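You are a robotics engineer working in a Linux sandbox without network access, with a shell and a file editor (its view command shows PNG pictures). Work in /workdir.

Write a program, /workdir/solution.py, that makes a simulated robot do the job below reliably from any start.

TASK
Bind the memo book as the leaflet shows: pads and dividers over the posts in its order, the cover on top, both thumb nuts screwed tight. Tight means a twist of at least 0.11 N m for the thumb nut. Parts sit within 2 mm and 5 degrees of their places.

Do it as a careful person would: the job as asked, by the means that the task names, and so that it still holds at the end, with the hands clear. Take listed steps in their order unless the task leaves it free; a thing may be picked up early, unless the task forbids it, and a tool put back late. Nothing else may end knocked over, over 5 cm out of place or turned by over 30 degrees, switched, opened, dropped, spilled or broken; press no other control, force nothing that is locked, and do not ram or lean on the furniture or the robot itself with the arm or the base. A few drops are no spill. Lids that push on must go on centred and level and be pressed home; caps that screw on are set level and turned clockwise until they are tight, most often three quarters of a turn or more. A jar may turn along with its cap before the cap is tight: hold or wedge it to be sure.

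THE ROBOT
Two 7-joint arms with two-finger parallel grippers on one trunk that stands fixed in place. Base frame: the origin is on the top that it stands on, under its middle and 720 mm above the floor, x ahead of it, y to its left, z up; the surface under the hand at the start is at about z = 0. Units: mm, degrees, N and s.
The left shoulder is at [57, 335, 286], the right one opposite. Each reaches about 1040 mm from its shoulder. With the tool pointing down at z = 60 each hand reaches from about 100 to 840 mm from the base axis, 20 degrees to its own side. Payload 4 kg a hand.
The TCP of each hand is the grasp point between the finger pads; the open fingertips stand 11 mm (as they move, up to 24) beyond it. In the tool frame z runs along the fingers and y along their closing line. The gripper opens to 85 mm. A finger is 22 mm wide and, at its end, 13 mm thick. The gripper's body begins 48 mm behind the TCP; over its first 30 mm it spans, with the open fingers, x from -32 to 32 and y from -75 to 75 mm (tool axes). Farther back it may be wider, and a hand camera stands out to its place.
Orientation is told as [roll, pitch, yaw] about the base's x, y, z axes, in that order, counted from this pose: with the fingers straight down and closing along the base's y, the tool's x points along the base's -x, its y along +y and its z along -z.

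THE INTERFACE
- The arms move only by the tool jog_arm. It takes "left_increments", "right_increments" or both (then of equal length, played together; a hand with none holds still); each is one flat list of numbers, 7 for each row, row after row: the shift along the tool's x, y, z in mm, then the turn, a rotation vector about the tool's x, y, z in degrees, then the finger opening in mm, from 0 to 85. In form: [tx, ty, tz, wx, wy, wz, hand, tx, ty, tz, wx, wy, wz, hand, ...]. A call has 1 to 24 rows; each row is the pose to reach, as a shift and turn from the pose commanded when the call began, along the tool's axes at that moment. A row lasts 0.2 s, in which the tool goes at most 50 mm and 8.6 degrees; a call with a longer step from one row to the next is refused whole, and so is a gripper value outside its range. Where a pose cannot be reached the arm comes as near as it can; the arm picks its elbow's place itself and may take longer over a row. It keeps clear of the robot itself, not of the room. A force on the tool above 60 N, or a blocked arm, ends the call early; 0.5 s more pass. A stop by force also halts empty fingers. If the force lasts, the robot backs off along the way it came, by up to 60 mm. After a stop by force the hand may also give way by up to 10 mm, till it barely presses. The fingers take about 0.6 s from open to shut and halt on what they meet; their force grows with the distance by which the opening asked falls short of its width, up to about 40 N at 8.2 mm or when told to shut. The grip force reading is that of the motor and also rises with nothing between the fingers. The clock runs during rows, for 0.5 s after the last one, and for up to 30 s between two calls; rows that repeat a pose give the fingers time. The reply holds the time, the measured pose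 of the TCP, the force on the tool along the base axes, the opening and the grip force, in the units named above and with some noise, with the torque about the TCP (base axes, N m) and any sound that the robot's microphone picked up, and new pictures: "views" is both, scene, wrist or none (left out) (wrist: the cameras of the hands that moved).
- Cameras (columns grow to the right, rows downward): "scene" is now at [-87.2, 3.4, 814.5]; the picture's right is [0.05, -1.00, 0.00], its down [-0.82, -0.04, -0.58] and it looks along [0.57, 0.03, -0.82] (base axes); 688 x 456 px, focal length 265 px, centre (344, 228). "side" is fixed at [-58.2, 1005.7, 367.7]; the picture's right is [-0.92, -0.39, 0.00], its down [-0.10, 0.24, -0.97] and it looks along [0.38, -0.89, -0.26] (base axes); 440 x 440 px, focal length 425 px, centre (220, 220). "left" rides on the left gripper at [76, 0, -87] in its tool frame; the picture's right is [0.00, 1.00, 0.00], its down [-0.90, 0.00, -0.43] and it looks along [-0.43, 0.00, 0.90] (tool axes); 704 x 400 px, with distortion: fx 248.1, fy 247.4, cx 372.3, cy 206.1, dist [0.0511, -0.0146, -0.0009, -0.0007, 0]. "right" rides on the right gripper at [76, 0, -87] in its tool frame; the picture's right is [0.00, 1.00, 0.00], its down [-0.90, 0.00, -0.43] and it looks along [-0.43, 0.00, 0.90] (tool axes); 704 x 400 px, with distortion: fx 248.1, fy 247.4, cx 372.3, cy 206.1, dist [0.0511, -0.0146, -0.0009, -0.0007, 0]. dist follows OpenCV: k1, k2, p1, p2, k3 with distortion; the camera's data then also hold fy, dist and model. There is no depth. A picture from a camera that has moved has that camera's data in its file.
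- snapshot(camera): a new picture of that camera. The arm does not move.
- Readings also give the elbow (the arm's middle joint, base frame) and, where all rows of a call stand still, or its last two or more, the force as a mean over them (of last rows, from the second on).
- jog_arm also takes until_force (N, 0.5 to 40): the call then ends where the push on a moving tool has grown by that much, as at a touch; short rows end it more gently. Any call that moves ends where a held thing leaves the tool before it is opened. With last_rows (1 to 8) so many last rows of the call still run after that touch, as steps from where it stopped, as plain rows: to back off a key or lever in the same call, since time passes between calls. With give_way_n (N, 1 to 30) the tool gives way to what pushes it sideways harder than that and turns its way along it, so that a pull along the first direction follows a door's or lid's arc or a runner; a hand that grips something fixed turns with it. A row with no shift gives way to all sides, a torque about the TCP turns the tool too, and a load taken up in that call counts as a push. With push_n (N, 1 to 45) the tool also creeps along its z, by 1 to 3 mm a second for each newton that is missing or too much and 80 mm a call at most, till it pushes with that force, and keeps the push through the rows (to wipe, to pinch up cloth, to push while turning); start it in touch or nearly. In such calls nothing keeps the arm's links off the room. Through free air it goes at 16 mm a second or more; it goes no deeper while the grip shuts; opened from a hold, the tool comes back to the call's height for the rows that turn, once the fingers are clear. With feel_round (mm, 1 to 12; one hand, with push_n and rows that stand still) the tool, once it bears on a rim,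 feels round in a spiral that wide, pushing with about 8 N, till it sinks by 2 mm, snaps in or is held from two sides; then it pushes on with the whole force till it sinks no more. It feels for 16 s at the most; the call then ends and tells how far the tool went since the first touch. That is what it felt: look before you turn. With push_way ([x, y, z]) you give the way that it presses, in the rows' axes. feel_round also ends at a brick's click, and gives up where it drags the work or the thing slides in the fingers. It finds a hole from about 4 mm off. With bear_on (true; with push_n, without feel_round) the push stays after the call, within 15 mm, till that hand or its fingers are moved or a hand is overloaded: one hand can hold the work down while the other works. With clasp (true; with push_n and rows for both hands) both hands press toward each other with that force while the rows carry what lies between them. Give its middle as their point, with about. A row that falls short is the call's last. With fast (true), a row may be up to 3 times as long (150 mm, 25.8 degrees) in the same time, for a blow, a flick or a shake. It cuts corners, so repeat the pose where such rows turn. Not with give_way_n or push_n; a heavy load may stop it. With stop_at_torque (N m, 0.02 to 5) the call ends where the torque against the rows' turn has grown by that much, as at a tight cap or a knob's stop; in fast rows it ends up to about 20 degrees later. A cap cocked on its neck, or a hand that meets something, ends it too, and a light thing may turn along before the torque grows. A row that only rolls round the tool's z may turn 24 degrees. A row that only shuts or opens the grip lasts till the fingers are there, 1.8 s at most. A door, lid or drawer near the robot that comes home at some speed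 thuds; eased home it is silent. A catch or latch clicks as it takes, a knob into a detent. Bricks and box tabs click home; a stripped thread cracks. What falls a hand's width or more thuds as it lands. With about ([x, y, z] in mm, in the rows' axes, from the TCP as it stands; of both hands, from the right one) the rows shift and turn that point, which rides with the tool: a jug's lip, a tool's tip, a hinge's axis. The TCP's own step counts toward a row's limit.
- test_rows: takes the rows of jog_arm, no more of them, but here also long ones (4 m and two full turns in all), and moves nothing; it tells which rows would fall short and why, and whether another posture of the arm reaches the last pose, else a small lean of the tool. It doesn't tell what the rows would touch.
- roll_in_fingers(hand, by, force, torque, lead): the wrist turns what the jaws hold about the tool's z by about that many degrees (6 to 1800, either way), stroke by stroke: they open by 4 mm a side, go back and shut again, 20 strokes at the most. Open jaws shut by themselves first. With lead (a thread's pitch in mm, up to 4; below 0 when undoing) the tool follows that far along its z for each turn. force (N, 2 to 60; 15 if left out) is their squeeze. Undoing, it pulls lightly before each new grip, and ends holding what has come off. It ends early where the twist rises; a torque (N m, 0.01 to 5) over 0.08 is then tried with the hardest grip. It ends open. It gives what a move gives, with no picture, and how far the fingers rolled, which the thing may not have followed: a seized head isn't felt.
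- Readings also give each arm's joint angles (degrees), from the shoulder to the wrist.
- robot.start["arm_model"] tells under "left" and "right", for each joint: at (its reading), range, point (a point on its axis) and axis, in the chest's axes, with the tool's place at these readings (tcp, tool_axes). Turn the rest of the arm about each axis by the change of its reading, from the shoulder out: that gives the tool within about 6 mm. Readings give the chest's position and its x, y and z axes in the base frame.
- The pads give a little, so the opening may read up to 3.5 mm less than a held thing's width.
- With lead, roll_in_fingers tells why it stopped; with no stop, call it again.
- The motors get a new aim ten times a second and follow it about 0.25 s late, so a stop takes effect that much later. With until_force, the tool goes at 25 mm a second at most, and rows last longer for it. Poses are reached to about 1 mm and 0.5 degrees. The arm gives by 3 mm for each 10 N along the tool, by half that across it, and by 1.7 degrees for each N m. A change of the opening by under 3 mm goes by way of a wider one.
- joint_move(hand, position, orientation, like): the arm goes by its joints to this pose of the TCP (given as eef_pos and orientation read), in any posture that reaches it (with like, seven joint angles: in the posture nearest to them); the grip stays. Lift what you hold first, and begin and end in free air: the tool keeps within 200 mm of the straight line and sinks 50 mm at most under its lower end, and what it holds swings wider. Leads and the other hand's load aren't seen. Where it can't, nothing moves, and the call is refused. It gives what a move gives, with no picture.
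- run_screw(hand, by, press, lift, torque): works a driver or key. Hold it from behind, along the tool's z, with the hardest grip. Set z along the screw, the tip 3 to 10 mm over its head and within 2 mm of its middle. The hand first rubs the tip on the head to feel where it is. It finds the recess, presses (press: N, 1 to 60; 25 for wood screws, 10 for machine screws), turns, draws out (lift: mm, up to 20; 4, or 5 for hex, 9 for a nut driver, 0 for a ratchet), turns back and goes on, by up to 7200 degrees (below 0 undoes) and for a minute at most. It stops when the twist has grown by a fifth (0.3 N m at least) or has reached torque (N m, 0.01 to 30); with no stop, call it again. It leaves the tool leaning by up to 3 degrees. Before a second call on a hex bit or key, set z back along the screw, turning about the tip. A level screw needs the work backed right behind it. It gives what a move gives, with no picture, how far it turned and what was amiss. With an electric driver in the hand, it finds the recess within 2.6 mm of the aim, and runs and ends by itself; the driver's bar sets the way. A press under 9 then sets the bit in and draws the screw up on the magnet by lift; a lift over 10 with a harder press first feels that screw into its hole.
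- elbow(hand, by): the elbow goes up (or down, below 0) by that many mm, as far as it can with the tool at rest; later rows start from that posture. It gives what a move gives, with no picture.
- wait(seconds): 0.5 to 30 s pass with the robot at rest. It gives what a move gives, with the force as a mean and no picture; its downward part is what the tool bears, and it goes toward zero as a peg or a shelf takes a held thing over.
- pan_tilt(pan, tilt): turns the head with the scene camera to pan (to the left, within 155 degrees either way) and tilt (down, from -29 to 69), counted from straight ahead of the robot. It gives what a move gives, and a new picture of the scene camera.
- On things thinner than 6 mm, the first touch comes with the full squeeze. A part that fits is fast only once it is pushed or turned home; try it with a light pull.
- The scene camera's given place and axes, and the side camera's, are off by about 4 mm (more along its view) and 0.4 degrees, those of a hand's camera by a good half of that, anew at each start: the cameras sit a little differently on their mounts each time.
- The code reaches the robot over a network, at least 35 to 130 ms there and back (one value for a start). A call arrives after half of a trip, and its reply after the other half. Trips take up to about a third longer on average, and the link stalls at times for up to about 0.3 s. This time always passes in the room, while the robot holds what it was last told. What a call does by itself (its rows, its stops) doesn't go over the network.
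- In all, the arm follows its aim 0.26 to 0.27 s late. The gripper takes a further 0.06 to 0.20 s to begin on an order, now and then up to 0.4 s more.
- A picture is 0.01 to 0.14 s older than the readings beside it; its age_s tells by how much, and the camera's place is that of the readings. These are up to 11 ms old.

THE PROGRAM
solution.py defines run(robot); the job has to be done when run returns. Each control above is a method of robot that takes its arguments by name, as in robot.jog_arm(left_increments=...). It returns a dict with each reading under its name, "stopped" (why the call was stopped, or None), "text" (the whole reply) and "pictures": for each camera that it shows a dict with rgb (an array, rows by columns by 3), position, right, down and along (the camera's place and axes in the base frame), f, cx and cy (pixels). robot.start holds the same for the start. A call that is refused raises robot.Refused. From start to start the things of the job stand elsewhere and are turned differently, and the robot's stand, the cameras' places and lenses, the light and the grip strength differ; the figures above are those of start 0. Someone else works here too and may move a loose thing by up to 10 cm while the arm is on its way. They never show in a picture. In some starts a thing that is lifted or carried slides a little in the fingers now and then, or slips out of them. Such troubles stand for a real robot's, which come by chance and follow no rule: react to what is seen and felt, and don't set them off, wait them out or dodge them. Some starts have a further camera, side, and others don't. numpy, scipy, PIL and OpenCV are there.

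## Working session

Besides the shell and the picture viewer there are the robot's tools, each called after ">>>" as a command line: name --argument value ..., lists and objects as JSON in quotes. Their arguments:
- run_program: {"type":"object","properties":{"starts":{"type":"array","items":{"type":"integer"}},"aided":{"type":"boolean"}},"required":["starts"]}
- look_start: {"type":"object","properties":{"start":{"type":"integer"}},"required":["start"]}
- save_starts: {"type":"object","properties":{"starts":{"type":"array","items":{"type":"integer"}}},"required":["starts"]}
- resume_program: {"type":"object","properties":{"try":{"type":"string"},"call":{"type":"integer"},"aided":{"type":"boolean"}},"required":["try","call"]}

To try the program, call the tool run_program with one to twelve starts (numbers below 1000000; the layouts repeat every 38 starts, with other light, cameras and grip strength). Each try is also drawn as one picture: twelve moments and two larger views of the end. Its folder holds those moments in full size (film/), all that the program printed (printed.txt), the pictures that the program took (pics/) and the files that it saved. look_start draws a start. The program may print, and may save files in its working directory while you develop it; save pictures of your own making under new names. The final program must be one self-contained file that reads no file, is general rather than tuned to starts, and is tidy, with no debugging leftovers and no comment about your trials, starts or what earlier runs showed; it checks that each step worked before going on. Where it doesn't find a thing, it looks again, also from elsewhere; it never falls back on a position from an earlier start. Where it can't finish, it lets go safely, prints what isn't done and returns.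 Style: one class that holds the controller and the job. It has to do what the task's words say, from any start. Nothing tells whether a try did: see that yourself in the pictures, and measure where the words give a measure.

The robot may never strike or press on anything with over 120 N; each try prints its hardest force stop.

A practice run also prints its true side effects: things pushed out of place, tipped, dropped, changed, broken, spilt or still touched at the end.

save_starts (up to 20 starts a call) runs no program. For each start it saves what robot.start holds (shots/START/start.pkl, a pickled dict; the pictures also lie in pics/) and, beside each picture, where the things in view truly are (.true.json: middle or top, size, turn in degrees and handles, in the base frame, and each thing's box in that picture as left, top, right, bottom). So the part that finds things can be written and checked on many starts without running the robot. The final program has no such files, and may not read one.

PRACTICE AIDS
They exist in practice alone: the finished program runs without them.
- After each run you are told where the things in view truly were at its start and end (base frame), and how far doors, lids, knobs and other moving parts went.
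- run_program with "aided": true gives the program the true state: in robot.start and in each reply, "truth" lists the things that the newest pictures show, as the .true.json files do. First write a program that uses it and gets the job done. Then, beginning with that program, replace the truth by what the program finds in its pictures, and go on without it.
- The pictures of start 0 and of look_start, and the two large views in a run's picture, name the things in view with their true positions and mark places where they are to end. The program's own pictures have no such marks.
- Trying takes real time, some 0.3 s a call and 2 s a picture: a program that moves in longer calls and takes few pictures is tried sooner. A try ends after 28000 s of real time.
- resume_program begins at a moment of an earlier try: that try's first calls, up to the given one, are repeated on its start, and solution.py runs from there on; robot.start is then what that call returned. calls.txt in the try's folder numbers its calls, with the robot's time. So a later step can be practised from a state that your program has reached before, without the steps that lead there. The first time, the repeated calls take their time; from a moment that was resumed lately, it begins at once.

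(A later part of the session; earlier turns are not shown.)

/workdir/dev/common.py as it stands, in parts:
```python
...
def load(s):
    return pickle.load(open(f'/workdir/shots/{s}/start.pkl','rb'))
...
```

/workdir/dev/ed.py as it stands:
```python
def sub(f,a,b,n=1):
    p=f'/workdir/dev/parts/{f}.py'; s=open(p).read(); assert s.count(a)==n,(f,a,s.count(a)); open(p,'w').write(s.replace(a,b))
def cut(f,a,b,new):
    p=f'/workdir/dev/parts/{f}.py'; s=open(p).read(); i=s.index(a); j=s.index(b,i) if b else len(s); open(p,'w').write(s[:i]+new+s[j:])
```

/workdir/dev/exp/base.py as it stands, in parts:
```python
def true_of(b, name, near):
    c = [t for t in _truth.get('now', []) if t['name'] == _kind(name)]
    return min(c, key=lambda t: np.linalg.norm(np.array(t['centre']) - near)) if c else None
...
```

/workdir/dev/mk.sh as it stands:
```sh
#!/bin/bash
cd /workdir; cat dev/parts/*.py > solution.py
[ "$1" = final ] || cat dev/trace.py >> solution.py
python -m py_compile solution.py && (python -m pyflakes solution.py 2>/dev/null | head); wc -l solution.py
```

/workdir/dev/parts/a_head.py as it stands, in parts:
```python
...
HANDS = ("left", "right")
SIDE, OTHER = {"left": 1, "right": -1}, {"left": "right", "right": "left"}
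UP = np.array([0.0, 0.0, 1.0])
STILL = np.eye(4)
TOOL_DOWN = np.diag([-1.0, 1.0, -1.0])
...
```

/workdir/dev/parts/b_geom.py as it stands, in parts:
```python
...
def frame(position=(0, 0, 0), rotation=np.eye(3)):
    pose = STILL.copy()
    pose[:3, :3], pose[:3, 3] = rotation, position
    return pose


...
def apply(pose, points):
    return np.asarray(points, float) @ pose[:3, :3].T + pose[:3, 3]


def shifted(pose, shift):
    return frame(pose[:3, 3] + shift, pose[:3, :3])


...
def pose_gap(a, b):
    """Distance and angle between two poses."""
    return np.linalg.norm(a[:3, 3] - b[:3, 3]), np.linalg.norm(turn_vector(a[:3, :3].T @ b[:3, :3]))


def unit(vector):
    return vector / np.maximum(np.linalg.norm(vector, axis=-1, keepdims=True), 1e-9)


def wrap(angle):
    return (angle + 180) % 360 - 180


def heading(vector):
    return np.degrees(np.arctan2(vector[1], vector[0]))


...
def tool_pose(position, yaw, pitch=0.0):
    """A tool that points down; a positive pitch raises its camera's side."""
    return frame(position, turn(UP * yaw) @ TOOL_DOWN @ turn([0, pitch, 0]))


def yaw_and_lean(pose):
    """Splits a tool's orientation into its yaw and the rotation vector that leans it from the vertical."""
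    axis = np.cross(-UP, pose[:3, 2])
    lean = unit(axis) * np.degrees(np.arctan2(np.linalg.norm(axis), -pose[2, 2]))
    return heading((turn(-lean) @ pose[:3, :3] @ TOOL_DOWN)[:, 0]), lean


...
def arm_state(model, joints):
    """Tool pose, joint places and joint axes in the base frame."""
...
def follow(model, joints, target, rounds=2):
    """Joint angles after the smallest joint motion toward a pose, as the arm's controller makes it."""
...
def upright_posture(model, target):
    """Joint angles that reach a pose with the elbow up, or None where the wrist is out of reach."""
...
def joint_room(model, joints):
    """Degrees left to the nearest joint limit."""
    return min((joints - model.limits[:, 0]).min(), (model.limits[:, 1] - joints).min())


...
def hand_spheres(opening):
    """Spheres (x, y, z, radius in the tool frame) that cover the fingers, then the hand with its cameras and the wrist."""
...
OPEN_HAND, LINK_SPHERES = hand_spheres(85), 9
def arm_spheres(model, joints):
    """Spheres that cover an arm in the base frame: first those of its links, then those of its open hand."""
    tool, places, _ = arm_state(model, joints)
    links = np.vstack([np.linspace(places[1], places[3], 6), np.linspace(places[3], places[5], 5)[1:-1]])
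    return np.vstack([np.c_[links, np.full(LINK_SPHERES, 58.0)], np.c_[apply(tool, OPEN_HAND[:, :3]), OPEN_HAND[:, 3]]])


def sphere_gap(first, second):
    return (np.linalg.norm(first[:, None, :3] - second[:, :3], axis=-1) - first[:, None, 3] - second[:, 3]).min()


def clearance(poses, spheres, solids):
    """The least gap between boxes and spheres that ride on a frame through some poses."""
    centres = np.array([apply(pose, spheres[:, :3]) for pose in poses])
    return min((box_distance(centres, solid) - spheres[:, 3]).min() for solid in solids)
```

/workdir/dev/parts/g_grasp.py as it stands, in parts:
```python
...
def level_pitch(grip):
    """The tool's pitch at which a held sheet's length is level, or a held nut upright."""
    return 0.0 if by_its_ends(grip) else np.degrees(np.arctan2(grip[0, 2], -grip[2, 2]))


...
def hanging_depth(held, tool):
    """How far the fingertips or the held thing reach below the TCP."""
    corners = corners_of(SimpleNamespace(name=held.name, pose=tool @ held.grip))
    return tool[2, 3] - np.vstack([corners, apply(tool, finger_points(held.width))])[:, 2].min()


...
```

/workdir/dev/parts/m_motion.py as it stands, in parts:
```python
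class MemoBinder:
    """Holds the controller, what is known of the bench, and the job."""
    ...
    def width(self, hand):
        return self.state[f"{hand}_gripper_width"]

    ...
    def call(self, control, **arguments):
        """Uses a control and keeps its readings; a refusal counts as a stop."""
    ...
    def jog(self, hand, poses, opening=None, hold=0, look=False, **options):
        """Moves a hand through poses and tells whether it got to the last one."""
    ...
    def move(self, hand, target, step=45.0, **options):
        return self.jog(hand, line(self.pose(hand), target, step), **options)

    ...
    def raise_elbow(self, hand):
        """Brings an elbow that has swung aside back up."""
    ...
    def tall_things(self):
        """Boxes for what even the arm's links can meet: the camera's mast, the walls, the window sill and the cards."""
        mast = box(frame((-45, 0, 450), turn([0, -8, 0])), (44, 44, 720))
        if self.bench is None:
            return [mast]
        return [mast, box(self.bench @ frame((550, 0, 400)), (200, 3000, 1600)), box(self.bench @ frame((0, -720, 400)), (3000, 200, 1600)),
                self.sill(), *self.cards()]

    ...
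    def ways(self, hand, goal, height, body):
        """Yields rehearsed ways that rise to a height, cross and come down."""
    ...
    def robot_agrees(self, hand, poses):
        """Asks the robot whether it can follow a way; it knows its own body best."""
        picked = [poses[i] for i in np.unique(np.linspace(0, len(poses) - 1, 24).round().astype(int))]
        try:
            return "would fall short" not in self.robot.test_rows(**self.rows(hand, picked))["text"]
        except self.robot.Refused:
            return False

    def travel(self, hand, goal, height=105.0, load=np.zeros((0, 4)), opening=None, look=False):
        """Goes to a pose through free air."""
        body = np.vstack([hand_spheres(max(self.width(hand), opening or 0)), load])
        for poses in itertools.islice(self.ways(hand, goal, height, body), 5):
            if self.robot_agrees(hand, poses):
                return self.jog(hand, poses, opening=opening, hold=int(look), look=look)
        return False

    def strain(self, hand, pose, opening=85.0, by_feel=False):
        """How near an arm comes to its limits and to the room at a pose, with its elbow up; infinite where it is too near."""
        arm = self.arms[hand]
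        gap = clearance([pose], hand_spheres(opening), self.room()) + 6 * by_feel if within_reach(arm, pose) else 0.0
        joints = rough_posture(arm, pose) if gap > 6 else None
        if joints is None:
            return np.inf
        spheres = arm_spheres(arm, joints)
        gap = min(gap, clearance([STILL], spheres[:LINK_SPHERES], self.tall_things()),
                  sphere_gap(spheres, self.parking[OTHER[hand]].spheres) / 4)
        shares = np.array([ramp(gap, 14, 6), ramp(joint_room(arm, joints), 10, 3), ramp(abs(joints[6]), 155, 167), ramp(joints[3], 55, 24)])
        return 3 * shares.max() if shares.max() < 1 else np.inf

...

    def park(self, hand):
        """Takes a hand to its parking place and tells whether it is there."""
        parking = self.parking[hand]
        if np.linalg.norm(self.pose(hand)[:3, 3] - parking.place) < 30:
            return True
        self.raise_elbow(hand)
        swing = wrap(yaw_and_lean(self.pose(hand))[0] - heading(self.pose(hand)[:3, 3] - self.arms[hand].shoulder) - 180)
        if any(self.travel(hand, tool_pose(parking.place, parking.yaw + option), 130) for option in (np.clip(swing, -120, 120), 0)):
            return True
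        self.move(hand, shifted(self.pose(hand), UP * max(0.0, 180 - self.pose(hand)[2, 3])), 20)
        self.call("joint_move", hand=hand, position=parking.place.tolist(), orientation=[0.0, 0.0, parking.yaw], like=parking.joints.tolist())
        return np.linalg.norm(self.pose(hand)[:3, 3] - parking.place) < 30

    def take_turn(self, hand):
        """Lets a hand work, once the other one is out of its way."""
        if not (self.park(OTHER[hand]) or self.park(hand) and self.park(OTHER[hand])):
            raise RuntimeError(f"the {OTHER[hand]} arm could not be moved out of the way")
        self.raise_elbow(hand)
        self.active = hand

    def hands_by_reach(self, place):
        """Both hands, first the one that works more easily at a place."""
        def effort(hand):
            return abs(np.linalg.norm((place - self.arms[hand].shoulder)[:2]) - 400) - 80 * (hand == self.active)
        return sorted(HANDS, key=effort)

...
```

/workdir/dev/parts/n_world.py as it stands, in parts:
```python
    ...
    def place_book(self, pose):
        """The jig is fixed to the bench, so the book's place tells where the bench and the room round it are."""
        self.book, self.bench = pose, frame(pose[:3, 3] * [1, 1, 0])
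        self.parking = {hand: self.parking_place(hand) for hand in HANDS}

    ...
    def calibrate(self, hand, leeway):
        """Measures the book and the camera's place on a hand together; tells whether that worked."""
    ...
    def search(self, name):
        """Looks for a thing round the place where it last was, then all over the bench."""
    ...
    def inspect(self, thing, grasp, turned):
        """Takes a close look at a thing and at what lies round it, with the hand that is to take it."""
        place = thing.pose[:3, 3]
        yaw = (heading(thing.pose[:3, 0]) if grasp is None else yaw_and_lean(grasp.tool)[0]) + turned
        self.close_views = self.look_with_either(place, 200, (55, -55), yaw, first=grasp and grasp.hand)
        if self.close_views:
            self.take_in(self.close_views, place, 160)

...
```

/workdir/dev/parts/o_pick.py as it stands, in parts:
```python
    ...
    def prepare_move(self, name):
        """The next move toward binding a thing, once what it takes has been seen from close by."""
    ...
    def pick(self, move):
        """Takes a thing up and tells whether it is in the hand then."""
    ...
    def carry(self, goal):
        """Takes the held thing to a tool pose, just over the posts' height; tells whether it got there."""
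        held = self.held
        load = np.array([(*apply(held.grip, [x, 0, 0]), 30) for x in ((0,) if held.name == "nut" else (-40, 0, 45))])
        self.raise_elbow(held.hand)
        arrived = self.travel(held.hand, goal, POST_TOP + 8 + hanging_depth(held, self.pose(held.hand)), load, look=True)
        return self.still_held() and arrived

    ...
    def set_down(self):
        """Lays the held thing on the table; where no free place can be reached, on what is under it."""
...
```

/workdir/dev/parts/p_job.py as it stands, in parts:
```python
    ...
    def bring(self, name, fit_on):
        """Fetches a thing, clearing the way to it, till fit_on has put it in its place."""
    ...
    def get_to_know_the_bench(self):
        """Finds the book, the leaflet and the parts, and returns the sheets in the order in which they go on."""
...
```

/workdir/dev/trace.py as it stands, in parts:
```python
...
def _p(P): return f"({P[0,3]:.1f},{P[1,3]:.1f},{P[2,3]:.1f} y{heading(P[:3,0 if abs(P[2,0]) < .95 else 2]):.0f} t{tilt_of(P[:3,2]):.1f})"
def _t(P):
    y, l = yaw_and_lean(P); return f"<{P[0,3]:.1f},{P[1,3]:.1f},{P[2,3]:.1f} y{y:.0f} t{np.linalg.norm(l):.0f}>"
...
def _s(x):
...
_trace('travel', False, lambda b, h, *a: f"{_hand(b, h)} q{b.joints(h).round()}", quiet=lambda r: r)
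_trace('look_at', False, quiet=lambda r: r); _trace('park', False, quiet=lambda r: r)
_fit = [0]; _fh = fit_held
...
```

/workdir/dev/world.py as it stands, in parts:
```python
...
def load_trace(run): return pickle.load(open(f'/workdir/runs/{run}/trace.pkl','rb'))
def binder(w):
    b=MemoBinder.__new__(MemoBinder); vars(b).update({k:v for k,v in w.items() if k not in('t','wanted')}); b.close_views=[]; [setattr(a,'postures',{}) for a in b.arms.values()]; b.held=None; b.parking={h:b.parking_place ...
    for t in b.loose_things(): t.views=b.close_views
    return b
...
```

```bash
cd /workdir; export OMP_NUM_THREADS=1 OPENBLAS_NUM_THREADS=1; cat > dev/t33.py <<'E'
exec(open('/workdir/dev/world.py').read())
def setq(b,hand,q):
    P=arm_state(b.arms[hand],np.array(q,float))[0]
    b.state={**b.state,f'{hand}_joint angles':list(q),f'{hand}_eef_pos':P[:3,3],f'{hand}_orientation':Rotation.from_matrix(P[:3,:3]@TOOL_DOWN).as_euler('xyz',degrees=True)}
def why(self, hand, poses, body):
    arm, joints, room = self.arms[hand], self.joints(hand), self.room()
    c=clearance(poses, body, room)
    if c < min(9.0, clearance([poses[0], poses[-1]], body, room) - 1): print('  room',round(c),np.argmin([clearance(poses,body,[s]) for s in room])); return False
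    least, straightest, spheres = min(2.5, joint_room(arm, joints) - 0.3), min(14, joints[3] - 2), []
    for i,pose in enumerate(poses):
        joints = follow(arm, joints, pose)
        if joint_room(arm, joints) < least or joints[3] < straightest: print('  joints',i,len(poses),joints.round()); return False
        spheres.append(arm_spheres(arm, joints))
    other = arm_spheres(self.arms[OTHER[hand]], self.joints(OTHER[hand]))
    print('  links',[ (round(clearance([STILL], np.vstack([each[:LINK_SPHERES] for each in part]), self.tall_things())),round(sphere_gap(np.vstack(part), other) - 5)) for part in (spheres[:1], spheres)],joints.round())
    return False
if sys.argv[0].endswith('t33.py'):
    views,worlds=load_trace('025_start227'); w=min(worlds,key=lambda w:abs(w['t']-721)); b=binder(w); b.place_book(b.book)
    setq(b,'left',[-37,69,103,133,-48,93,-159]); print(_t(b.pose('left')),upright_posture(b.arms['left'],b.pose('left')))
    MemoBinder.rehearse=why
    list(b.ways('left',tool_pose((290,157.7,98.6),-91,8),96,hand_spheres(58)))
    views,worlds=load_trace('025_start204'); w=min(worlds,key=lambda w:abs(w['t']-680)); b=binder(w); b.place_book(b.book)
    print(b.joints('right'),upright_posture(b.arms['right'],b.pose('right')))
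    list(b.ways('right',tool_pose((117,-633,116),-49),105,hand_spheres(85)))
E
python dev/t33.py; awk '$1>=500 && $1<=725' runs/025_start204/log.txt | grep -v "=travel right <1\|=travel right <9" | cut -c1-170 | grep -v "creep\|still_\|set_opening\| fit "
```

```text
<86.7,527.7,105.2 y150 t20> [-94.32735487  21.97555217  -4.9304805  131.16230562  -4.86321086  46.05290229 123.45566583]
  joints 10 33 [   3.   55.  103.  143.  -53.   80. -118.]
  joints 16 33 [ 27.  53. 103. 143. -58.  74. -95.]
  links [(259, 549), (-18, 168)] [ 97.  63.  99. 130. -57.  75. -58.]
  links [(259, 549), (-36, 174)] [ 97.  62.  97. 130. -57.  73. -59.]
  links [(259, 549), (-19, 153)] [ 96.  68. 103. 130. -59.  81. -55.]
  links [(259, 549), (-35, 157)] [ 96.  67. 101. 130. -58.  79. -56.]
[ 91.  -14.3 161.2  99.8   5.1  66.7 117.8] [-70.58855115  14.00520262   0.08322576  99.2338782    0.13243379  66.79808642 119.71754253]
  joints 9 37 [ 99. -14. 174. 107.   2.  59.  54.]
  joints 10 37 [112. -18. 173.  99.   3.  63.  32.]
  joints 9 39 [ 98. -13. 173. 106.   2.  62.  54.]
  joints 11 39 [113. -18. 174.  98.   2.  64.  25.]
  joints 11 42 [ 98. -11. 173. 103.   1.  67.  47.]
  joints 12 42 [112. -17. 173.  95.   2.  69.  25.]
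 503.8    =reach_down right <297.7,-641.2,35.0 y77 t0> 69.0 -> True <297.6,-641.3,35.1 y77 t0> F[ 0.1 -0.4 -0.1] w68.6
 508.7   =pick -> True 
 508.7   =ready_for_book -> False 
 508.7   set_down
 508.7    =travel right <269.2,59.8,79.8 y77 t1> 84.9 arr -> False <298.3,-642.4,109.5 y77 t0> F[-1.   0.7 -0.4] w55.8 q[103. -30. 151. 114.  21.  42. -68.]
 532.6   next move[teal(290.8,59.7,1.0 y-164 t0.0) s0.97 book=True ['l2.1', 'l2.4', 'r4.8', 'r5.2'] grasp[l<294.1,60.6,20.5 y16 t10> c2.1 u-3 p10 r-0 o69 b2.0]] 10.0s
 556.9   =take_in 2items [290.8  59.7   1. ] 160 -> None teal(290.9,60.1,0.9 y-164 t0.3)s0.95 err[ 0.7  0.2 -0.1]y0t0
 556.9   next move[teal(290.9,60.1,0.9 y-164 t0.3) s0.95 book=True ['l1.3', 'l2.3', 'r5.2', 'r5.5'] grasp[l<294.2,61.0,20.5 y16 t10> c1.3 u-3 p10 r-0 o69 b2.0]] 8.2s
 556.9   pick move[teal(290.9,60.1,0.9 y-164 t0.3) s0.95 book=True ['l1.3', 'l2.3', 'r5.2', 'r5.5'] grasp[l<294.2,61.0,20.5 y16 t10> c1.3 u-3 p10 r-0 o69 b2.0]]
 583.4    =reach_down left <294.2,61.0,20.5 y16 t10> 69.0 -> True <294.3,60.7,19.7 y16 t10> F[-0.6 -0.1  0.7] w68.8
 588.4   =pick -> True 
 588.4   thread
 599.9    =slide_down 26.4 -> True bottom 26.9
 602.5    lies_bound left teal
 604.0     =measure_posts view -> None (289.0,-318.8,8.0 y-90 t0.0)
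 604.0    =lies_bound -> True 
 604.0   =thread -> True 
 604.0  bring green thread
 604.0   next move[green(138.8,-140.9,22.3 y-105 t0.5) s0.85 book=True ['l0.9', 'l1.8', 'r4.2', 'r7.1'] grasp[l<139.5,-138.0,39.0 y75 t10> c0.9 u-3 p10 r-0 o69 b8.4]] 11.
 619.0   =take_in 2items [ 138.8 -140.9   22.3] 160 -> None green(138.8,-141.3,21.5 y-105 t1.7)s0.92 err[ 0.8 -0.3 -0.5]y-1t2
 619.0   next move[green(138.8,-141.3,21.5 y-105 t1.7) s0.92 book=True ['l0.9', 'l1.8', 'r4.2', 'r7.1'] grasp[l<139.6,-138.4,39.0 y75 t10> c0.9 u-3 p10 r-0 o69 b8.4]] 10.
 619.0   pick move[green(138.8,-141.3,21.5 y-105 t1.7) s0.92 book=True ['l0.9', 'l1.8', 'r4.2', 'r7.1'] grasp[l<139.6,-138.4,39.0 y75 t10> c0.9 u-3 p10 r-0 o69 b8.4]]
 651.2    =reach_down left <139.4,-138.4,39.0 y75 t10> 69.0 -> True <139.3,-138.9,38.4 y75 t10> F[-0.5 -0.5 -0.1] w69.4
 656.6   =pick -> True 
 656.6   thread
 667.4    =slide_down 30.1 -> True bottom 30.8
 670.0    lies_bound left green
 671.4     =measure_posts view -> None (289.3,-319.7,8.0 y-90 t0.0)
 671.4    =lies_bound -> True 
 671.4   =thread -> True 
 671.4  bring purple thread
 671.4   next move[blue(70.9,-662.3,16.9 y-47 t33.0) s0.86 book=False ['r3.5', 'r3.6'] grasp[r<64.3,-660.2,30.8 y-49 t18> c3.5 u-6 p-10 r-17 o69 b4.5]] 1.9s
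 680.8   =look_at right [  70.9 -662.3   16.9] 200 (55, -55) -48.7 -> [] 
 680.8   =look_at left [  70.9 -662.3   16.9] 200 (55, -55) -48.7 -> [] 
 680.8   next move[blue(70.9,-662.3,16.9 y-47 t33.0) s0.86 book=False ['r3.5', 'r3.6'] grasp[r<64.3,-660.2,30.8 y-49 t18> c3.5 u-6 p-10 r-17 o69 b4.5]] 1.8s
 680.8   =look_at right [  70.9 -662.3   16.9] 200 (55, -55) 41.3 -> [] 
 680.8   =look_at left [  70.9 -662.3   16.9] 200 (55, -55) 41.3 -> [] 
 680.8   next move[blue(70.9,-662.3,16.9 y-47 t33.0) s0.86 book=False ['r3.5', 'r3.6'] grasp[r<64.3,-660.2,30.8 y-49 t18> c3.5 u-6 p-10 r-17 o69 b4.5]] 1.8s
 680.8   =travel right <80.4,-606.2,116.2 y161 t0> -> False <189.7,-698.5,260.6 y-131 t0> F[0.  0.8 0.1] w66.9 q[ 91. -14. 161. 100.   5.  67. 118.]
 695.1   =take_in 2items [  70.9 -662.3   16.9] 160 -> None blue(71.0,-662.4,18.6 y-47 t32.7)s0.93 err[-0.  -0.4  0.6]y-1t1 purple(128.6,-601.7,18.6 y-103 t0.8)s0.92 err[
 695.1   next move[blue(71.0,-662.4,18.6 y-47 t32.7) s0.93 book=False ['r5.2', 'r5.3'] grasp[r<51.9,-643.7,25.5 y134 t12> c5.2 u-27 p-10 r25 o67 b5.0]] 1.9s
 695.1   pick move[blue(71.0,-662.4,18.6 y-47 t32.7) s0.93 book=False ['r5.2', 'r5.3'] grasp[r<51.9,-643.7,25.5 y134 t12> c5.2 u-27 p-10 r25 o67 b5.0]]
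 716.6    =reach_down right <62.9,-659.7,31.1 y132 t21> 69.5 -> True <62.7,-659.4,31.4 y132 t21> F[ 0.   0.2 -0.3] w70.0
 721.8   =pick -> True 
 721.8   set_down
 721.8    =travel right <202.2,17.9,85.5 y-169 t11> 98.0 arr -> False <62.1,-660.0,105.6 y131 t21> F[-0.4  0.2 -0.7] w56.3 q[ 42. -34. 140. 119.   4.  43.  50.]
 721.8    =travel right <328.0,67.2,84.5 y101 t9> 97.0 arr -> False <62.1,-660.0,105.6 y131 t21> F[-0.4  0.2 -0.7] w56.3 q[ 42. -34. 140. 119.   4.  43.  50.]
 721.8    =travel right <302.8,82.2,84.5 y161 t9> 97.0 arr -> False <62.1,-660.0,105.6 y131 t21> F[-0.4  0.2 -0.7] w56.3 q[ 42. -34. 140. 119.   4.  43.  50.]
```

```bash
cd /workdir; export OMP_NUM_THREADS=1 OPENBLAS_NUM_THREADS=1; grep -l "! joint_move" runs/*/log.txt | head; cat > /tmp/q.py <<'E'
exec(open('/workdir/dev/world.py').read())
import os
for r in sorted(os.listdir('/workdir/runs')):
    if r[:3] in ('023','025'):
        views,worlds=load_trace(r)
        print(r,[(h[0],[int(w['state'][f'{h}_joint angles'][2]) for w in worlds if abs(w['state'][f'{h}_joint angles'][2])>60][:12]) for h in HANDS],len(worlds))
E
python /tmp/q.py; python - <<'E'
import pickle,glob
for f in sorted(glob.glob('/workdir/shots/*/start.pkl')):
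    s=pickle.load(open(f,'rb')); print(f.split('/')[3],[round(x) for x in s['left_joint angles'][:3]],[round(x) for x in s['right_joint angles'][:3]],end=' | ')
E
```

```text
runs/015_start43/log.txt
runs/022_start52/log.txt
runs/024_start36/log.txt
runs/024_start72/log.txt
023_start102 [('l', [66]), ('r', [])] 28
023_start130 [('l', []), ('r', [-73])] 21
023_start138 [('l', [64]), ('r', [62])] 30
023_start141 [('l', []), ('r', [])] 26
023_start173 [('l', []), ('r', [105, 80, 76, 76, 76, 76, -132, -77, 66, 66, 66, 66])] 30
023_start177 [('l', [66, 66, 66, 66, 66, 66, 66, 66, 66, 66, 66, 66]), ('r', [])] 24
023_start180 [('l', []), ('r', [])] 20
023_start99 [('l', []), ('r', [])] 27
025_start198 [('l', []), ('r', [])] 26
025_start204 [('l', []), ('r', [108, 108, 152, 109, 110, 110, 110, 161, 161, 146, 79])] 34
025_start219 [('l', []), ('r', [])] 27
025_start220 [('l', []), ('r', [])] 27
025_start223 [('l', [84, 88, 84]), ('r', [63, 63, 63, 63, 63, 63, 63, 63])] 28
025_start224 [('l', [69, 69, 69, 69, 69, 69, 69, 69, 69, 69, 69, 69]), ('r', [])] 28
025_start225 [('l', []), ('r', [])] 32
025_start227 [('l', [84, 84, 99, 95, 96, 93, 95, 93, 94, 91, 93, 90]), ('r', [])] 44
0 [-31, 43, -68] [23, 12, -19] | 1 [-40, 27, -82] [1, 20, -38] | 10 [-47, 45, -85] [0, 20, -36] | 11 [36, 36, 71] [-2, 21, -38] | 12 [-11, 27, 35] [49, 24, 0] | 13 [35, 26, -24] [-55, 27, 27] | 14 [33, 43, -9] [-49, 26, 37] | 15 [-9, 19, -42] [-4, 22, -41] | 16 [25, 41, -23] [114, -40, 76] | 17 [29, 42, -15] [-60, 24, 19] | 18 [-8, 22, 32] [49, 21, 3] | 19 [18, 23, -22] [-36, 30, -74] | 2 [2, 23, -36] [-33, 32, -60] | 20 [51, 38, 9] [-18, 27, 24] | 21 [51, 37, 10] [-24, 24, 19] | 22 [51, 37, 10] [-21, 29, 21] | 23 [-8, 16, 26] [49, 24, -1] | 24 [-43, 27, -73] [8, 20, -30] | 25 [36, 26, -18] [-56, 5, 18] |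 26 [23, 39, -63] [-16, 25, 28] | 27 [26, 42, -22] [-16, 25, 26] | 28 [1, 24, -42] [-32, 33, -74] | 29 [-6, 16, 26] [52, 27, 1] | 3 [50, 37, 10] [-28, 25, 14] | 30 [40, 19, -5] [34, 17, 65] | 31 [43, 22, -4] [40, 33, 78] | 32 [-1, 21, 39] [47, 24, -1] | 33 [26, 40, -18] [9, 28, 47] | 34 [32, 20, 70] [51, 28, 0] | 35 [-27, 36, -71] [-21, 32, -56] | 36 [27, 39, -13] [-20, 27, 20] | 37 [6, 20, 42] [48, 23, 0] | 4 [34, 24, -19] [-26, 26, 16] | 5 [-38, 18, -72] [-10, 18, -45] | 6 [-14, 20, 27] [50, 25, 0] | 7 [36, 31, 69] [37, 22, 7] | 8 [24, 39, -18] [25, 24, 56] | 9 [-3, 12, -29] [-26, 31, -63] | 
```

```bash
cd /workdir; export OMP_NUM_THREADS=1 OPENBLAS_NUM_THREADS=1; for r in 015_start43 022_start52 024_start36 024_start72; do echo == $r; grep -B3 -A2 "! joint_move" runs/$r/log.txt | cut -c1-200 | head -14; done; cat > /tmp/e.py <<'E'
exec(open('/workdir/dev/ed.py').read())
cut('m_motion','    def travel(self, hand, goal,','    def strain(self,','''    def body(self, hand, opening):
        """Spheres that cover a hand with what it holds."""
        held, spheres = self.held, hand_spheres(max(self.width(hand), opening))
        if held is None or held.hand != hand:
            return spheres
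        return np.vstack([spheres, *((*apply(held.grip, [x, 0, 0]), 30) for x in ((0,) if held.name == "nut" else (-40, 0, 45)))])

    def way_to(self, hand, goal, height, opening=None):
        ways = itertools.islice(self.ways(hand, goal, height, self.body(hand, opening or 0)), 5)
        return next((poses for poses in ways if self.robot_agrees(hand, poses)), None)

    def twist(self, hand):
        """How far the upper arm is rolled out of the posture with the elbow up."""
        return abs(self.joints(hand)[2])

    def unwind(self, hand):
        """Brings an arm that has twisted itself on its ways back to the posture with the elbow up, under its parking place."""
        parking = self.parking[hand]
        goal = tool_pose(parking.place - UP * 90, parking.yaw)
        poses = self.way_to(hand, goal, 125)
        if poses is None:
            self.move(hand, shifted(self.pose(hand), UP * max(0.0, 170 - self.pose(hand)[2, 3])), 20)
        elif self.jog(hand, poses):
            self.raise_elbow(hand)
        if self.twist(hand) > 40 or pose_gap(self.pose(hand), goal)[0] > 30:
            self.call("joint_move", hand=hand, position=goal[:3, 3].tolist(), orientation=[0.0, 0.0, parking.yaw], like=parking.joints.tolist())

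    def travel(self, hand, goal, height=105.0, opening=None, look=False):
        """Goes to a pose through free air."""
        poses = self.way_to(hand, goal, height, opening)
        if poses is None and self.twist(hand) > 70:
            self.unwind(hand)
            poses = self.way_to(hand, goal, height, opening)
        return poses is not None and self.jog(hand, poses, opening=opening, hold=int(look), look=look)

''')
cut('m_motion','    def park(self, hand):','    def hands_by_reach(','''    def park(self, hand):
        """Takes a hand to its parking place and tells whether it is there."""
        parking = self.parking[hand]
        if np.linalg.norm(self.pose(hand)[:3, 3] - parking.place) < 30:
            return True
        self.raise_elbow(hand)
        swing = wrap(yaw_and_lean(self.pose(hand))[0] - heading(self.pose(hand)[:3, 3] - self.arms[hand].shoulder) - 180)
        if any(self.travel(hand, tool_pose(parking.place, parking.yaw + option), 130) for option in (np.clip(swing, -120, 120), 0)):
            return True
        self.unwind(hand)
        return self.travel(hand, tool_pose(parking.place, parking.yaw))

    def take_turn(self, hand):
        """Lets a hand work, once the other one is out of its way."""
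        if not (self.park(OTHER[hand]) or self.park(hand) and self.park(OTHER[hand])):
            raise RuntimeError(f"the {OTHER[hand]} arm could not be moved out of the way")
        self.raise_elbow(hand)
        if self.twist(hand) > 100:
            self.unwind(hand)
        self.active = hand

''')
sub('o_pick','''        load = np.array([(*apply(held.grip, [x, 0, 0]), 30) for x in ((0,) if held.name == "nut" else (-40, 0, 45))])
''','')
sub('o_pick','''hanging_depth(held, self.pose(held.hand)), load, look=True)''','''hanging_depth(held, self.pose(held.hand)), look=True)''')
E
python /tmp/e.py; sed -i "s/^_trace('look_at', False, quiet=lambda r: r);/_trace('unwind', True, lambda b, h: f\"{_hand(b, h)} q{b.joints(h).round()}\"); _trace('look_at', False, quiet=lambda r: r);/" dev/trace.py; dev/mk.sh; cat dev/x.sh; cat dev/exp/sill.py | head -30; grep -n "t= *\(49\|50\|51\)\.\| 49\.\| 48\." runs/025_start198/calls.txt | head; sed -n 1,5p runs/025_start198/calls.txt | cut -c1-200
```

```text
== 015_start43
 710.2   =pick -> False 
 710.2  =travel left <368.4,415.4,260.0 y-119 t0> 130 -> False <629.3,295.2,117.8 y-138 t28> F[ 0.7  0.1 -0.3] w70.7 q[   9.   40.  -12.   97. -128.  -42.   82.]
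 710.2  =travel left <368.4,415.4,260.0 y-165 t0> 130 -> False <629.3,295.2,117.8 y-138 t28> F[ 0.7  0.1 -0.3] w70.7 q[   9.   40.  -12.   97. -128.  -42.   82.]
 719.4  ! joint_move left
 719.4  END bound 7 tight 0 real 1031 cpu 96 pics 120 mem 453
== 022_start52
 819.1   next move[blue(270.2,59.5,4.0 y-78 t0.0) s0.94 book=True ['l1.6', 'l2.3', 'r3.5', 'r3.9'] grasp[l<271.2,54.6,21.0 y102 t10> c1.6 u5 p10 r-0 o69 b8.1]] 11.8s
 819.1   =travel right <190.0,-699.9,260.0 y-159 t0> 130 -> False <292.0,-335.9,131.2 y-90 t0> F[-0.1 -0.1 -0.7] w85.3 q[147.  -8. 151. 139.   7.  34.  89.]
 819.1   =travel right <190.0,-699.9,260.0 y109 t0> 130 -> False <292.0,-335.9,131.2 y-90 t0> F[-0.1 -0.1 -0.7] w85.3 q[147.  -8. 151. 139.   7.  34.  89.]
 842.4   ! joint_move right
 846.4   =take_in 2items [270.2  59.5   4. ] 160 -> None blue(270.5,59.6,4.1 y-78 t1.0)s0.92 err[ 0.5 -0.4  0.1]y0t1
 846.4   next move[blue(270.5,59.6,4.1 y-78 t1.0) s0.92 book=True ['l1.0', 'l2.0', 'r3.9', 'r4.3'] grasp[l<271.6,54.7,21.0 y102 t10> c1.0 u5 p10 r-0 o69 b8.1]] 8.7s
== 024_start36
1492.4   =look_at left [ 190.2 -198.6    7.5] 200 (55, -55) 105.0 -> [] 
1492.4   =travel left <378.2,300.0,260.0 y177 t0> 130 [] None False -> False <180.2,-161.5,37.7 y106 t55> F[-0.8 -0.8 -0.4] w31.2 q[ 69.  58. -11. 141.  -6. -74.   9.]
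1492.4   =travel left <378.2,300.0,260.0 y175 t0> 130 [] None False -> False <180.2,-161.5,37.7 y106 t55> F[-0.8 -0.8 -0.4] w31.2 q[ 69.  58. -11. 141.  -6. -74.   9.]
1501.7   ! joint_move left
1507.3   =travel right <129.2,-177.9,106.4 y105 t15> 105.0 [] 85 True -> False <235.8,-148.0,105.5 y105 t15> F[-0.4  0.4 -1. ] w85.0 q[ 102.   30.   59.  131.  -19.   42. -105.]
1514.3   =take_in 2items [ 190.2 -198.6    7.5] 160 -> None nut(190.0,-196.7,7.5 y-0 t0.0)s0.92 err[ 0.   0.3 -0.5]y0t0
== 024_start72
1780.1   =look_at left [333.6 157.4   7.5] 200 (55, -55) 270.0 -> [] 
1780.1   =travel left <282.1,560.0,260.0 y-14 t0> 130 [] None False -> False <258.7,272.0,180.7 y-63 t0> F[ 0.4  0.9 -0.3] w85.1 q[ 172.    4.  164.  137.   -2.   47. -123.]
1780.1   =travel left <282.1,560.0,260.0 y-134 t0> 130 [] None False -> False <258.7,272.0,180.7 y-63 t0> F[ 0.4  0.9 -0.3] w85.1 q[ 172.    4.  164.  137.   -2.   47. -123.]
1792.1   ! joint_move left
1801.2   =take_in 2items [333.6 157.4   7.5] 160 -> None 
1801.2   next move[nut(333.6,157.4,7.5 y0 t0.0) s0.43 book=True ['l10.4', 'r11.8', 'r11.8', 'l12.3'] grasp[l<344.8,157.4,28.5 y-180 t28> c10.4 u11 p-28 r0 o30 b7.8]] 0.5s
2242 solution.py
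#!/bin/bash
cd /workdir; cat dev/parts/*.py dev/trace.py dev/exp/base.py dev/exp/$1.py > solution.py; python -m py_compile solution.py
def adopt(b, run, t):
    views, worlds = pickle.load(open(f'/workdir/runs/{run}/trace.pkl', 'rb')); w = max((w for w in worlds if w['t'] < t + 0.1), key=lambda w: w['t'])
    for k in ('sheets', 'nuts', 'boards', 'leaflet', 'bound', 'started'): setattr(b, k, w[k])
    b.place_book(w['book'])
    for t in b.loose_things(): t.views = b.close_views
def experiment(b):
    five = b.state['left_eef_pos'] and find_book([b.view(c) for c in ('scene', *HANDS)]).pose[1, 3] > -100
    run, t, hand = ('017_start81', 581.6, 'left') if five else ('017_start79', 838.7, 'right')
    adopt(b, run, t); g = b.grasps(b.sheets['cover'], True, hands=[hand])[0]; print(_s(g))
    b.take_turn(hand); print(b.travel(hand, b.hover(g.tool), 130, opening=85))
    b.opening[hand] = 71.0
    r = b.call('jog_arm', **b.rows(hand, line(b.pose(hand), g.tool @ APPROACH, 20) + [g.tool @ APPROACH]), until_force=6); print(r['text'][:600])
    b.move(hand, b.hover(g.tool), 15, opening=85); b.opening[hand] = 71.0
    for p in line(b.pose(hand), g.tool @ APPROACH, 4) + line(g.tool @ APPROACH, g.tool, 3):
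        b.jog(hand, [p], hold=2); S = hand_spheres(71); P = b.pose(hand)
        d = [box_distance(apply(P, S[:, :3]), s) - S[:, 3] for s in (b.sill(), b.cards()[0])]
        print(_hand(b, hand), b.state[hand + '_ft_torque'], [(round(x.min()), int(x.argmin())) for x in d])
        if np.linalg.norm(b.force(hand)) > 12: break
21:21 49.9 s elbow
1 2.6 s test_rows
2 7.3 s jog_arm
3 11.9 s jog_arm
4 13.2 s jog_arm
5 13.4 s test_rows
```

```bash
cd /workdir; cat > /tmp/e.py <<'E'
exec(open('/workdir/dev/ed.py').read())
sub('m_motion','''        """How far the upper arm is rolled out of the posture with the elbow up."""
        return abs(self.joints(hand)[2])
''','''        """How far the upper arm or the forearm is rolled out of the posture with the elbow up."""
        return np.abs(self.joints(hand)[[2, 4]]).max()
''')
sub('m_motion','''            self.move(hand, shifted(self.pose(hand), UP * max(0.0, 170 - self.pose(hand)[2, 3])), 20)
''','''            here = self.pose(hand)
            inward = (self.arms[hand].shoulder - here[:3, 3]) * [1, 1, 0]
            self.move(hand, shifted(here, unit(inward) * np.clip(np.linalg.norm(inward) - 450, 0, 120) + UP * max(0.0, 170 - here[2, 3])), 20)
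''')
E
python /tmp/e.py; cat dev/exp/base.py; cat > dev/exp/unw.py <<'E'
def adopt(b, run, t):
    views, worlds = pickle.load(open(f'/workdir/runs/{run}/trace.pkl', 'rb')); w = worlds[0]
    for k in ('sheets', 'nuts', 'boards', 'leaflet', 'bound', 'started'): setattr(b, k, w[k])
    b.place_book(w['book']); b.arms = w['arms']; b.mounts = w['mounts']
def experiment(b):
    adopt(b, '025_start198', 0)
    print(b.joints('right')); t0 = b.state['t']
    print(b.travel('right', tool_pose((510.6, -59.7, 406.2), 0)), b.joints('right'), b.state['t'] - t0)
    for like, hand in (([91, -14, 161, 100, 5, 67, 118], 'right'), ([172, -10, 164, 100, -2, 47, -123], 'left'), ([0, 14, 0, 100, 170, -67, 0], 'left')):
        b.park('right'); b.park('left'); p = b.parking[hand]
        like = np.array(like, float); like[0] = wrap(p.joints[0] + (like[2] if abs(like[2]) > 90 else 0))
        r = b.call('joint_move', hand=hand, position=p.place.tolist(), orientation=[0., 0., p.yaw], like=like.tolist()); print(r['text'][:120].replace('\n', ' '), b.joints(hand))
        t0 = b.state['t']; b.take_turn(hand); print(b.joints(hand), b.state['t'] - t0)
E
dev/x.sh unw; sed -n 18,24p runs/025_start198/calls.txt
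```

```text
def true_of(b, name, near):
    c = [t for t in _truth.get('now', []) if t['name'] == _kind(name)]
    return min(c, key=lambda t: np.linalg.norm(np.array(t['centre']) - near)) if c else None
def run(robot):
    t0 = time.time(); b = _B[0] = MemoBinder(robot)
    try: experiment(b)
    except Exception: L(traceback.format_exc()); print(traceback.format_exc()[-600:])
    finally:
        L(f"END real {time.time() - t0:.0f} cpu {time.process_time():.0f} pics {len(_views)}")
        pickle.dump((_views, _worlds), open('trace.pkl', 'wb'))
def fake_know(b, x, y):
    b.book = frame((x, y, 8), turn(UP * -90)); b.bench = frame((x, y, 0)); b.parking = {h: b.parking_place(h) for h in HANDS}
18 40.1 s jog_arm
19 44.8 s jog_arm
20 46.2 s jog_arm
21 49.9 s elbow
22 51.2 s elbow
23 52.3 s elbow
24 53.6 s elbow
```

```bash
cd /workdir; python - <<'E'
s=open('dev/exp/unw.py').read()
s=s.replace("    print(b.joints('right')); t0","    b.park('left'); b.park('right'); print(b.call('joint_move', hand='right', position=[532.8,-119.1,340.7], orientation=[0.,0.,0.], like=[172.,-36,125,63,29,93,137])['text'][:100])\n    print(b.joints('right')); t0")
s=s.replace("; b.arms = w['arms']; b.mounts = w['mounts']","")
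open('dev/exp/unw.py','w').write(s)
E
dev/x.sh unw
```

```text
(no output)
```

>>> run_program --starts '[198]' --aided true

```text
start 198: the program ran to its end; ended at 98 s after 24 calls; force stops 0; side effects: none; picture: runs/026_start198/film.png
truly, at the start (base frame, mm): punched note pad middle [417.0, 235.0, 7.0], turned -1.0 degrees; tab divider middle [254.0, 158.0, 19.0], turned -99.0 degrees; punched note pad middle [288.0, -413.0, 19.0], turned -105.0 degrees; tab divider middle [379.0, -447.0, 19.0], turned -89.0 degrees; punched note pad middle [113.0, 124.0, 17.0], turned -114.0 degrees; tab divider middle [205.0, -450.0, 19.0], turned -89.0 degrees; punched note pad middle [473.0, -507.0, 19.0], turned 60.0 degrees; front cover middle [492.0, 175.0, 12.0], turned -138.0 degrees; thumb nut middle [338.0, 39.0, 8.0], turned -169.0 degrees; thumb nut middle [237.0, -242.0, 8.0], turned -143.0 degrees; nut board middle [400.0, -120.0, 8.0], turned -90.0 degrees; back cover middle [290.0, -120.0, 31.0], turned -90.0 degrees; page rest middle [298.0, 157.0, 9.0], turned -99.0 degrees; leaflet middle [607.0, -120.0, 118.0], turned -90.0 degrees; page rest middle [335.0, -441.0, 9.0], turned -89.0 degrees
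truly, at the end (base frame, mm): punched note pad middle [417.0, 235.0, 7.0], turned -1.0 degrees; tab divider middle [254.0, 158.0, 19.0], turned -99.0 degrees; punched note pad middle [288.0, -413.0, 19.0], turned -105.0 degrees; tab divider middle [379.0, -447.0, 19.0], turned -89.0 degrees; punched note pad middle [113.0, 124.0, 17.0], turned -114.0 degrees; tab divider middle [205.0, -450.0, 19.0], turned -89.0 degrees; punched note pad middle [473.0, -507.0, 19.0], turned 60.0 degrees; front cover middle [492.0, 175.0, 12.0], turned -138.0 degrees; thumb nut middle [338.0, 39.0, 8.0], turned -169.0 degrees; thumb nut middle [237.0, -242.0, 8.0], turned -143.0 degrees; pen end knob middle [300.0, 425.0, 19.0], turned -90.0 degrees; page rest middle [298.0, 157.0, 9.0], turned -99.0 degrees; beehive bead middle [250.0, 425.0, 22.0], turned -90.0 degrees; round bead middle [350.0, 475.0, 19.0], turned -90.0 degrees; bead board middle [300.0, 450.0, 10.0], turned -90.0 degrees; spacer bead middle [300.0, 475.0, 16.0], turned -90.0 degrees
t: 28.0
left_eef_pos: [378.6, 299.4, 259.8]
left_orientation: [-0.2, -0.1, 54.6]
left_ft_force: [-0.
[175.5 -36.4 125.2  62.9  28.9  93.7 137.5]
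True [ 17.6  34.6 -33.1  44.8  18.5 104.6 138.9] 21.9
t: 61.1 left_eef_pos: [378.6, 299.4, 259.8] left_orientation: [-0.2, 0.0, 54.6] left_ft_force: [0.7, 0.2, 0.1] left_ft_t [ 18.4   6.3  56.7 111.8  -6.   64.9   8.5]
[ 18.4   6.3  56.7 111.8  -6.   64.9   8.5] 0.0
t: 68.6 left_eef_pos: [378.4, 300.3, 260.1] left_orientation: [-0.1, 0.0, 174.7] left_ft_force: [0.0, 0.6, 0.8] left_ft_ [ 40.2   4.9  38.3 111.6  -3.2  64.7   4.6]
[ 40.2   4.9  38.3 111.6  -3.2  64.7   4.6] 0.0
t: 83.3 left_eef_pos: [378.4, 300.5, 259.8] left_orientation: [0.3, 0.0, 174.5] left_ft_force: [0.4, 1.0, 0.5] left_ft_t [  74.2   31.   102.   112.3  148.6  -77.2 -136.9]
[ -8.8  13.8 -16.9 120.3   5.6  46.9  -6. ] 14.799999999999997
```

```bash
cd /workdir; export OMP_NUM_THREADS=1 OPENBLAS_NUM_THREADS=1; python - <<'E'
import re,glob,os
import numpy as np
for f in sorted(glob.glob('runs/0[12]*/log.txt')):
    if f[5:8] in ('024',) or f[5:8]<'015': continue
    L=open(f).read().split('\n'); bk=None; name=None
    for i,l in enumerate(L):
        m=re.search(r'=calibrate.*\(([-\d.]+),([-\d.]+),',l)
        if m: bk=np.array([float(m[1]),float(m[2])])
        m=re.search(r'pick move\[(\w+)\(([-\d.]+),([-\d.]+)',l)
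        if m: name=m[1]; p0=np.array([float(m[2]),float(m[3])])
        m=re.search(r'=still_held -> False <([-\d.]+),([-\d.]+),([-\d.]+)',l)
        if m and bk is not None:
            p=np.array([float(m[1]),float(m[2])]); print(f[5:-8],name,'from pick %.0f'%np.linalg.norm(p-p0),'to book %.0f'%np.linalg.norm(p-bk),'z',m[3])
E
ls -d runs/01[5-9]* runs/02[0-35]* | wc -l
```

```text
015_start40 blue from pick 398 to book 5 z 98.4
015_start70 nut from pick 1 to book 204 z 46.9
017_start49 nut from pick 6 to book 110 z 100.7
022_start18 blue from pick 370 to book 101 z 95.4
022_start46 teal from pick 1 to book 333 z 109.1
022_start57 orange from pick 294 to book 41 z 95.8
022_start58 pink from pick 1 to book 153 z 95.3
022_start58 orange from pick 234 to book 90 z 98.9
022_start58 blue from pick 228 to book 314 z 101.6
023_start138 pink from pick 111 to book 281 z 109.0
023_start138 blue from pick 1 to book 180 z 52.8
023_start138 blue from pick 60 to book 120 z 96.7
023_start141 orange from pick 1 to book 292 z 64.0
023_start99 teal from pick 271 to book 31 z 95.2
025_start224 pink from pick 116 to book 325 z 104.4
025_start224 blue from pick 16 to book 339 z 53.5
025_start225 yellow from pick 144 to book 179 z 107.5
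025_start225 green from pick 1 to book 179 z 72.0
025_start225 blue from pick 115 to book 384 z 111.1
50
```

```bash
cd /workdir; cat > dev/exp/ends.py <<'E'
_ng = nut_grasps; _mode = ['']
def nut_grasps(nut, ground):
    g = _ng(nut, ground)
    if _mode[0] == 'ends': return [x for x in g if x.width < 16]
    if _mode[0] == 'tip': return [x for x in g if abs(level_pitch(x.grip)) > 25]
    return g
def mine(b):
    return min(b.nuts, key=lambda n: np.linalg.norm(n.pose[:3, 3] - b.last_places.get('nut', b.bench[:3, 3] + [100, 0, 0])), default=None)
def get(b, mode):
    _mode[0] = mode
    for _ in range(3):
        m = b.prepare_move('nut'); m.for_book = False
        if b.pick(m):
            if m.thing.name == 'nut': _mode[0] = ''; return m
            b.set_down()
    raise RuntimeError('no pick')
def truth_nut(b):
    t = true_of(b, 'nut', b.last_places['nut']); return t and (t['centre'], t['tilt'])
def experiment(b):
    global setting_pitch
    b.get_to_know_the_bench(); sp = setting_pitch
    w0 = MemoBinder.wanted; b.wanted = lambda name: mine(b) if name == 'nut' else w0(b, name)
    targets = [(b.leaflet @ frame((-5.5, 60, 0)), 90), (b.book @ frame((46, -45.5, -8)), -90 + 0), (b.book @ frame((20, 121 + 20.5, -8)), -90)]
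    for P, axis in targets:
        get(b, 'tip'); setting_pitch = lambda grip: 55.0 if level_pitch(grip) < 0 else -35.0
        b.set_down(); setting_pitch = sp; L('TIPPED')
        b.inspect(mine(b), None, 0); L('STATE', _s(mine(b)) if mine(b) else None, truth_nut(b))
        if mine(b) is not None and mine(b).standing: continue
        get(b, 'ends'); h = b.held
        for turned in (0, 180):
            tool = tool_pose((0, 0, 0), axis + 90 + turned, 0)
            tool = shifted(tool, P[:3, 3] * [1, 1, 0] - (tool @ h.grip)[:3, 3] * [1, 1, 0] + UP * hanging_depth(h, tool))
            if b.strain(h.hand, tool, 26, by_feel=True) < np.inf or turned:
                b.free_places = lambda: iter([tool]); b.set_down(); del b.free_places; break
        L('PLACED', _p(P))
        b.bring('nut', lambda: (b.set_down(), True)[1]); L('RECOVERED', truth_nut(b))
E
dev/x.sh ends
```

```text
(no output)
```

>>> run_program --starts '[220,198,219,204]' --aided true

```text
start 220: the simulator could not run this start; take another

start 198: the simulator could not run this start; take another

start 219: the simulator could not run this start; take another

start 204: the simulator could not run this start; take another
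```

```bash
cd /workdir; free -m; ps aux --sort=-rss | head -8 | cut -c1-160; ls runs | tail -5; for r in runs/027*; do ls $r | head; tail -3 $r/log.txt | cut -c1-200; done; df -h /workdir /tmp | head; du -sh runs
```

```text
               total        used        free      shared  buff/cache   available
Mem:            3987         349        3522          13         348        3638
Swap:              0           0           0
USER       PID %CPU %MEM    VSZ   RSS TTY      STAT START   TIME COMMAND
root         1  0.7  0.3  67616 13244 ?        S<Ll 16:17   2:30 /process_api --firecracker-init --addr 0.0.0.0:2024 --max-ws-buffer-size 32768 --block-local-co
agent     4225  0.0  0.1   7112  4200 ?        R    21:55   0:00 ps aux --sort=-rss
agent     4227  0.0  0.0   7696  3432 ?        S    21:55   0:00 cut -c1-160
agent     4226  0.0  0.0   7696  3244 ?        S    21:55   0:00 head -8
agent      980  0.0  0.0   5772  3192 ?        Ss   16:20   0:00 bash /dev/fd/3
agent     4220  0.0  0.0   5772  3060 ?        S    21:55   0:00 bash /dev/fd/3
026_start198
027_start198
027_start204
027_start219
027_start220
log.txt
pics
printed.txt
solution.py
 444.9  =take_in 2items [369.7   0.1   7.5] 160 -> None nut(369.9,1.1,10.6 y89 t90.0)s0.92 err[-0.1  0.1  0.6]y0t-0
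 444.9  STATE nut(369.9,1.1,10.6 y89 t90.0) s0.92 ([370.0, 1.0, 10.0], 90)
 444.9  next move[nut(369.9,1.1,10.6 y89 t90.0) s0.92 book=True ['l9.5', 'l9.9', 'r10.1', 'r10.2'] grasp[l<369.9,1.1,31.3 y-1 t0> c9.5 u-21 p0 r90 o35 b11.0]] 1.2s
log.txt
pics
printed.txt
solution.py
 420.0  =take_in 2items [264.1  23.4  10.3] 160 -> None green(137.8,-140.8,23.0 y-105 t0.4)s0.91 err[-0.2  0.2  1. ]y-1t0 orange(243.1,-118.5,18.8 y-83 t0.5)s0.88 err[-1.1  0.1 -0.1]y-1t1 nut(264.3,23
 420.0  next move[nut(264.3,23.6,9.7 y71 t90.0) s0.88 book=True ['l9.5', 'l9.9', 'r10.1', 'r10.1'] grasp[l<264.3,23.6,30.4 y-19 t0> c9.5 u-21 p0 r90 o35 b11.0]] 1.2s
 420.0  pick move[nut(264.3,23.6,9.7 y71 t90.0) s0.88 book=False ['l9.5', 'l9.9', 'r10.1', 'r10.1'] grasp[l<264.3,23.6,30.4 y-19 t0> c9.5 u-21 p0 r90 o35 b11.0]]
log.txt
pics
printed.txt
solution.py
 434.6  =take_in 2items [370.7 300.5   7.5] 160 -> None cover(456.1,507.9,9.9 y-178 t15.4)s0.90 err[ 3.1  4.9 -3.1]y0t0 nut(370.9,301.4,10.2 y87 t90.0)s0.89 err[-0.1 -0.6  0.2]y0t-0
 434.6  STATE nut(370.9,301.4,10.2 y87 t90.0) s0.89 ([371.0, 302.0, 10.0], 90)
 434.6  next move[nut(370.9,301.4,10.2 y87 t90.0) s0.89 book=True ['l9.9', 'r12.0', 'r12.2'] grasp[l<370.9,301.4,31.0 y177 t0> c9.9 u-21 p0 r-90 o35 b11.0]] 0.9s
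log.txt
pics
printed.txt
solution.py
 413.5   next move[nut(389.1,100.2,7.5 y0 t0.0) s0.84 book=True ['l0.0', 'l0.2', 'r0.4', 'r0.6'] grasp[l<389.1,100.2,28.1 y90 t0> c0.0 u0 p0 r0 o41 b11.0]] 0.6s
 418.7   =take_in 2items [389.1 100.2   7.5] 160 -> None nut(387.9,103.6,7.2 y0 t0.0)s0.64 err[-0.1  0.6 -0.8]y0t0
 418.7   next move[nut(387.9,103.6,7.2 y0 t0.0) s0.64 book=True ['l0.0', 'l0.2', 'r0.4', 'r0.6'] grasp[l<387.9,103.6,27.8 y90 t0> c0.0 u-0 p0 r-0 o41 b11.0]] 0.6s
Filesystem      Size  Used Avail Use% Mounted on
/dev/vda        252G  5.4G   76G   7% /
/dev/vda        252G  5.4G   76G   7% /
3.6G	runs
```

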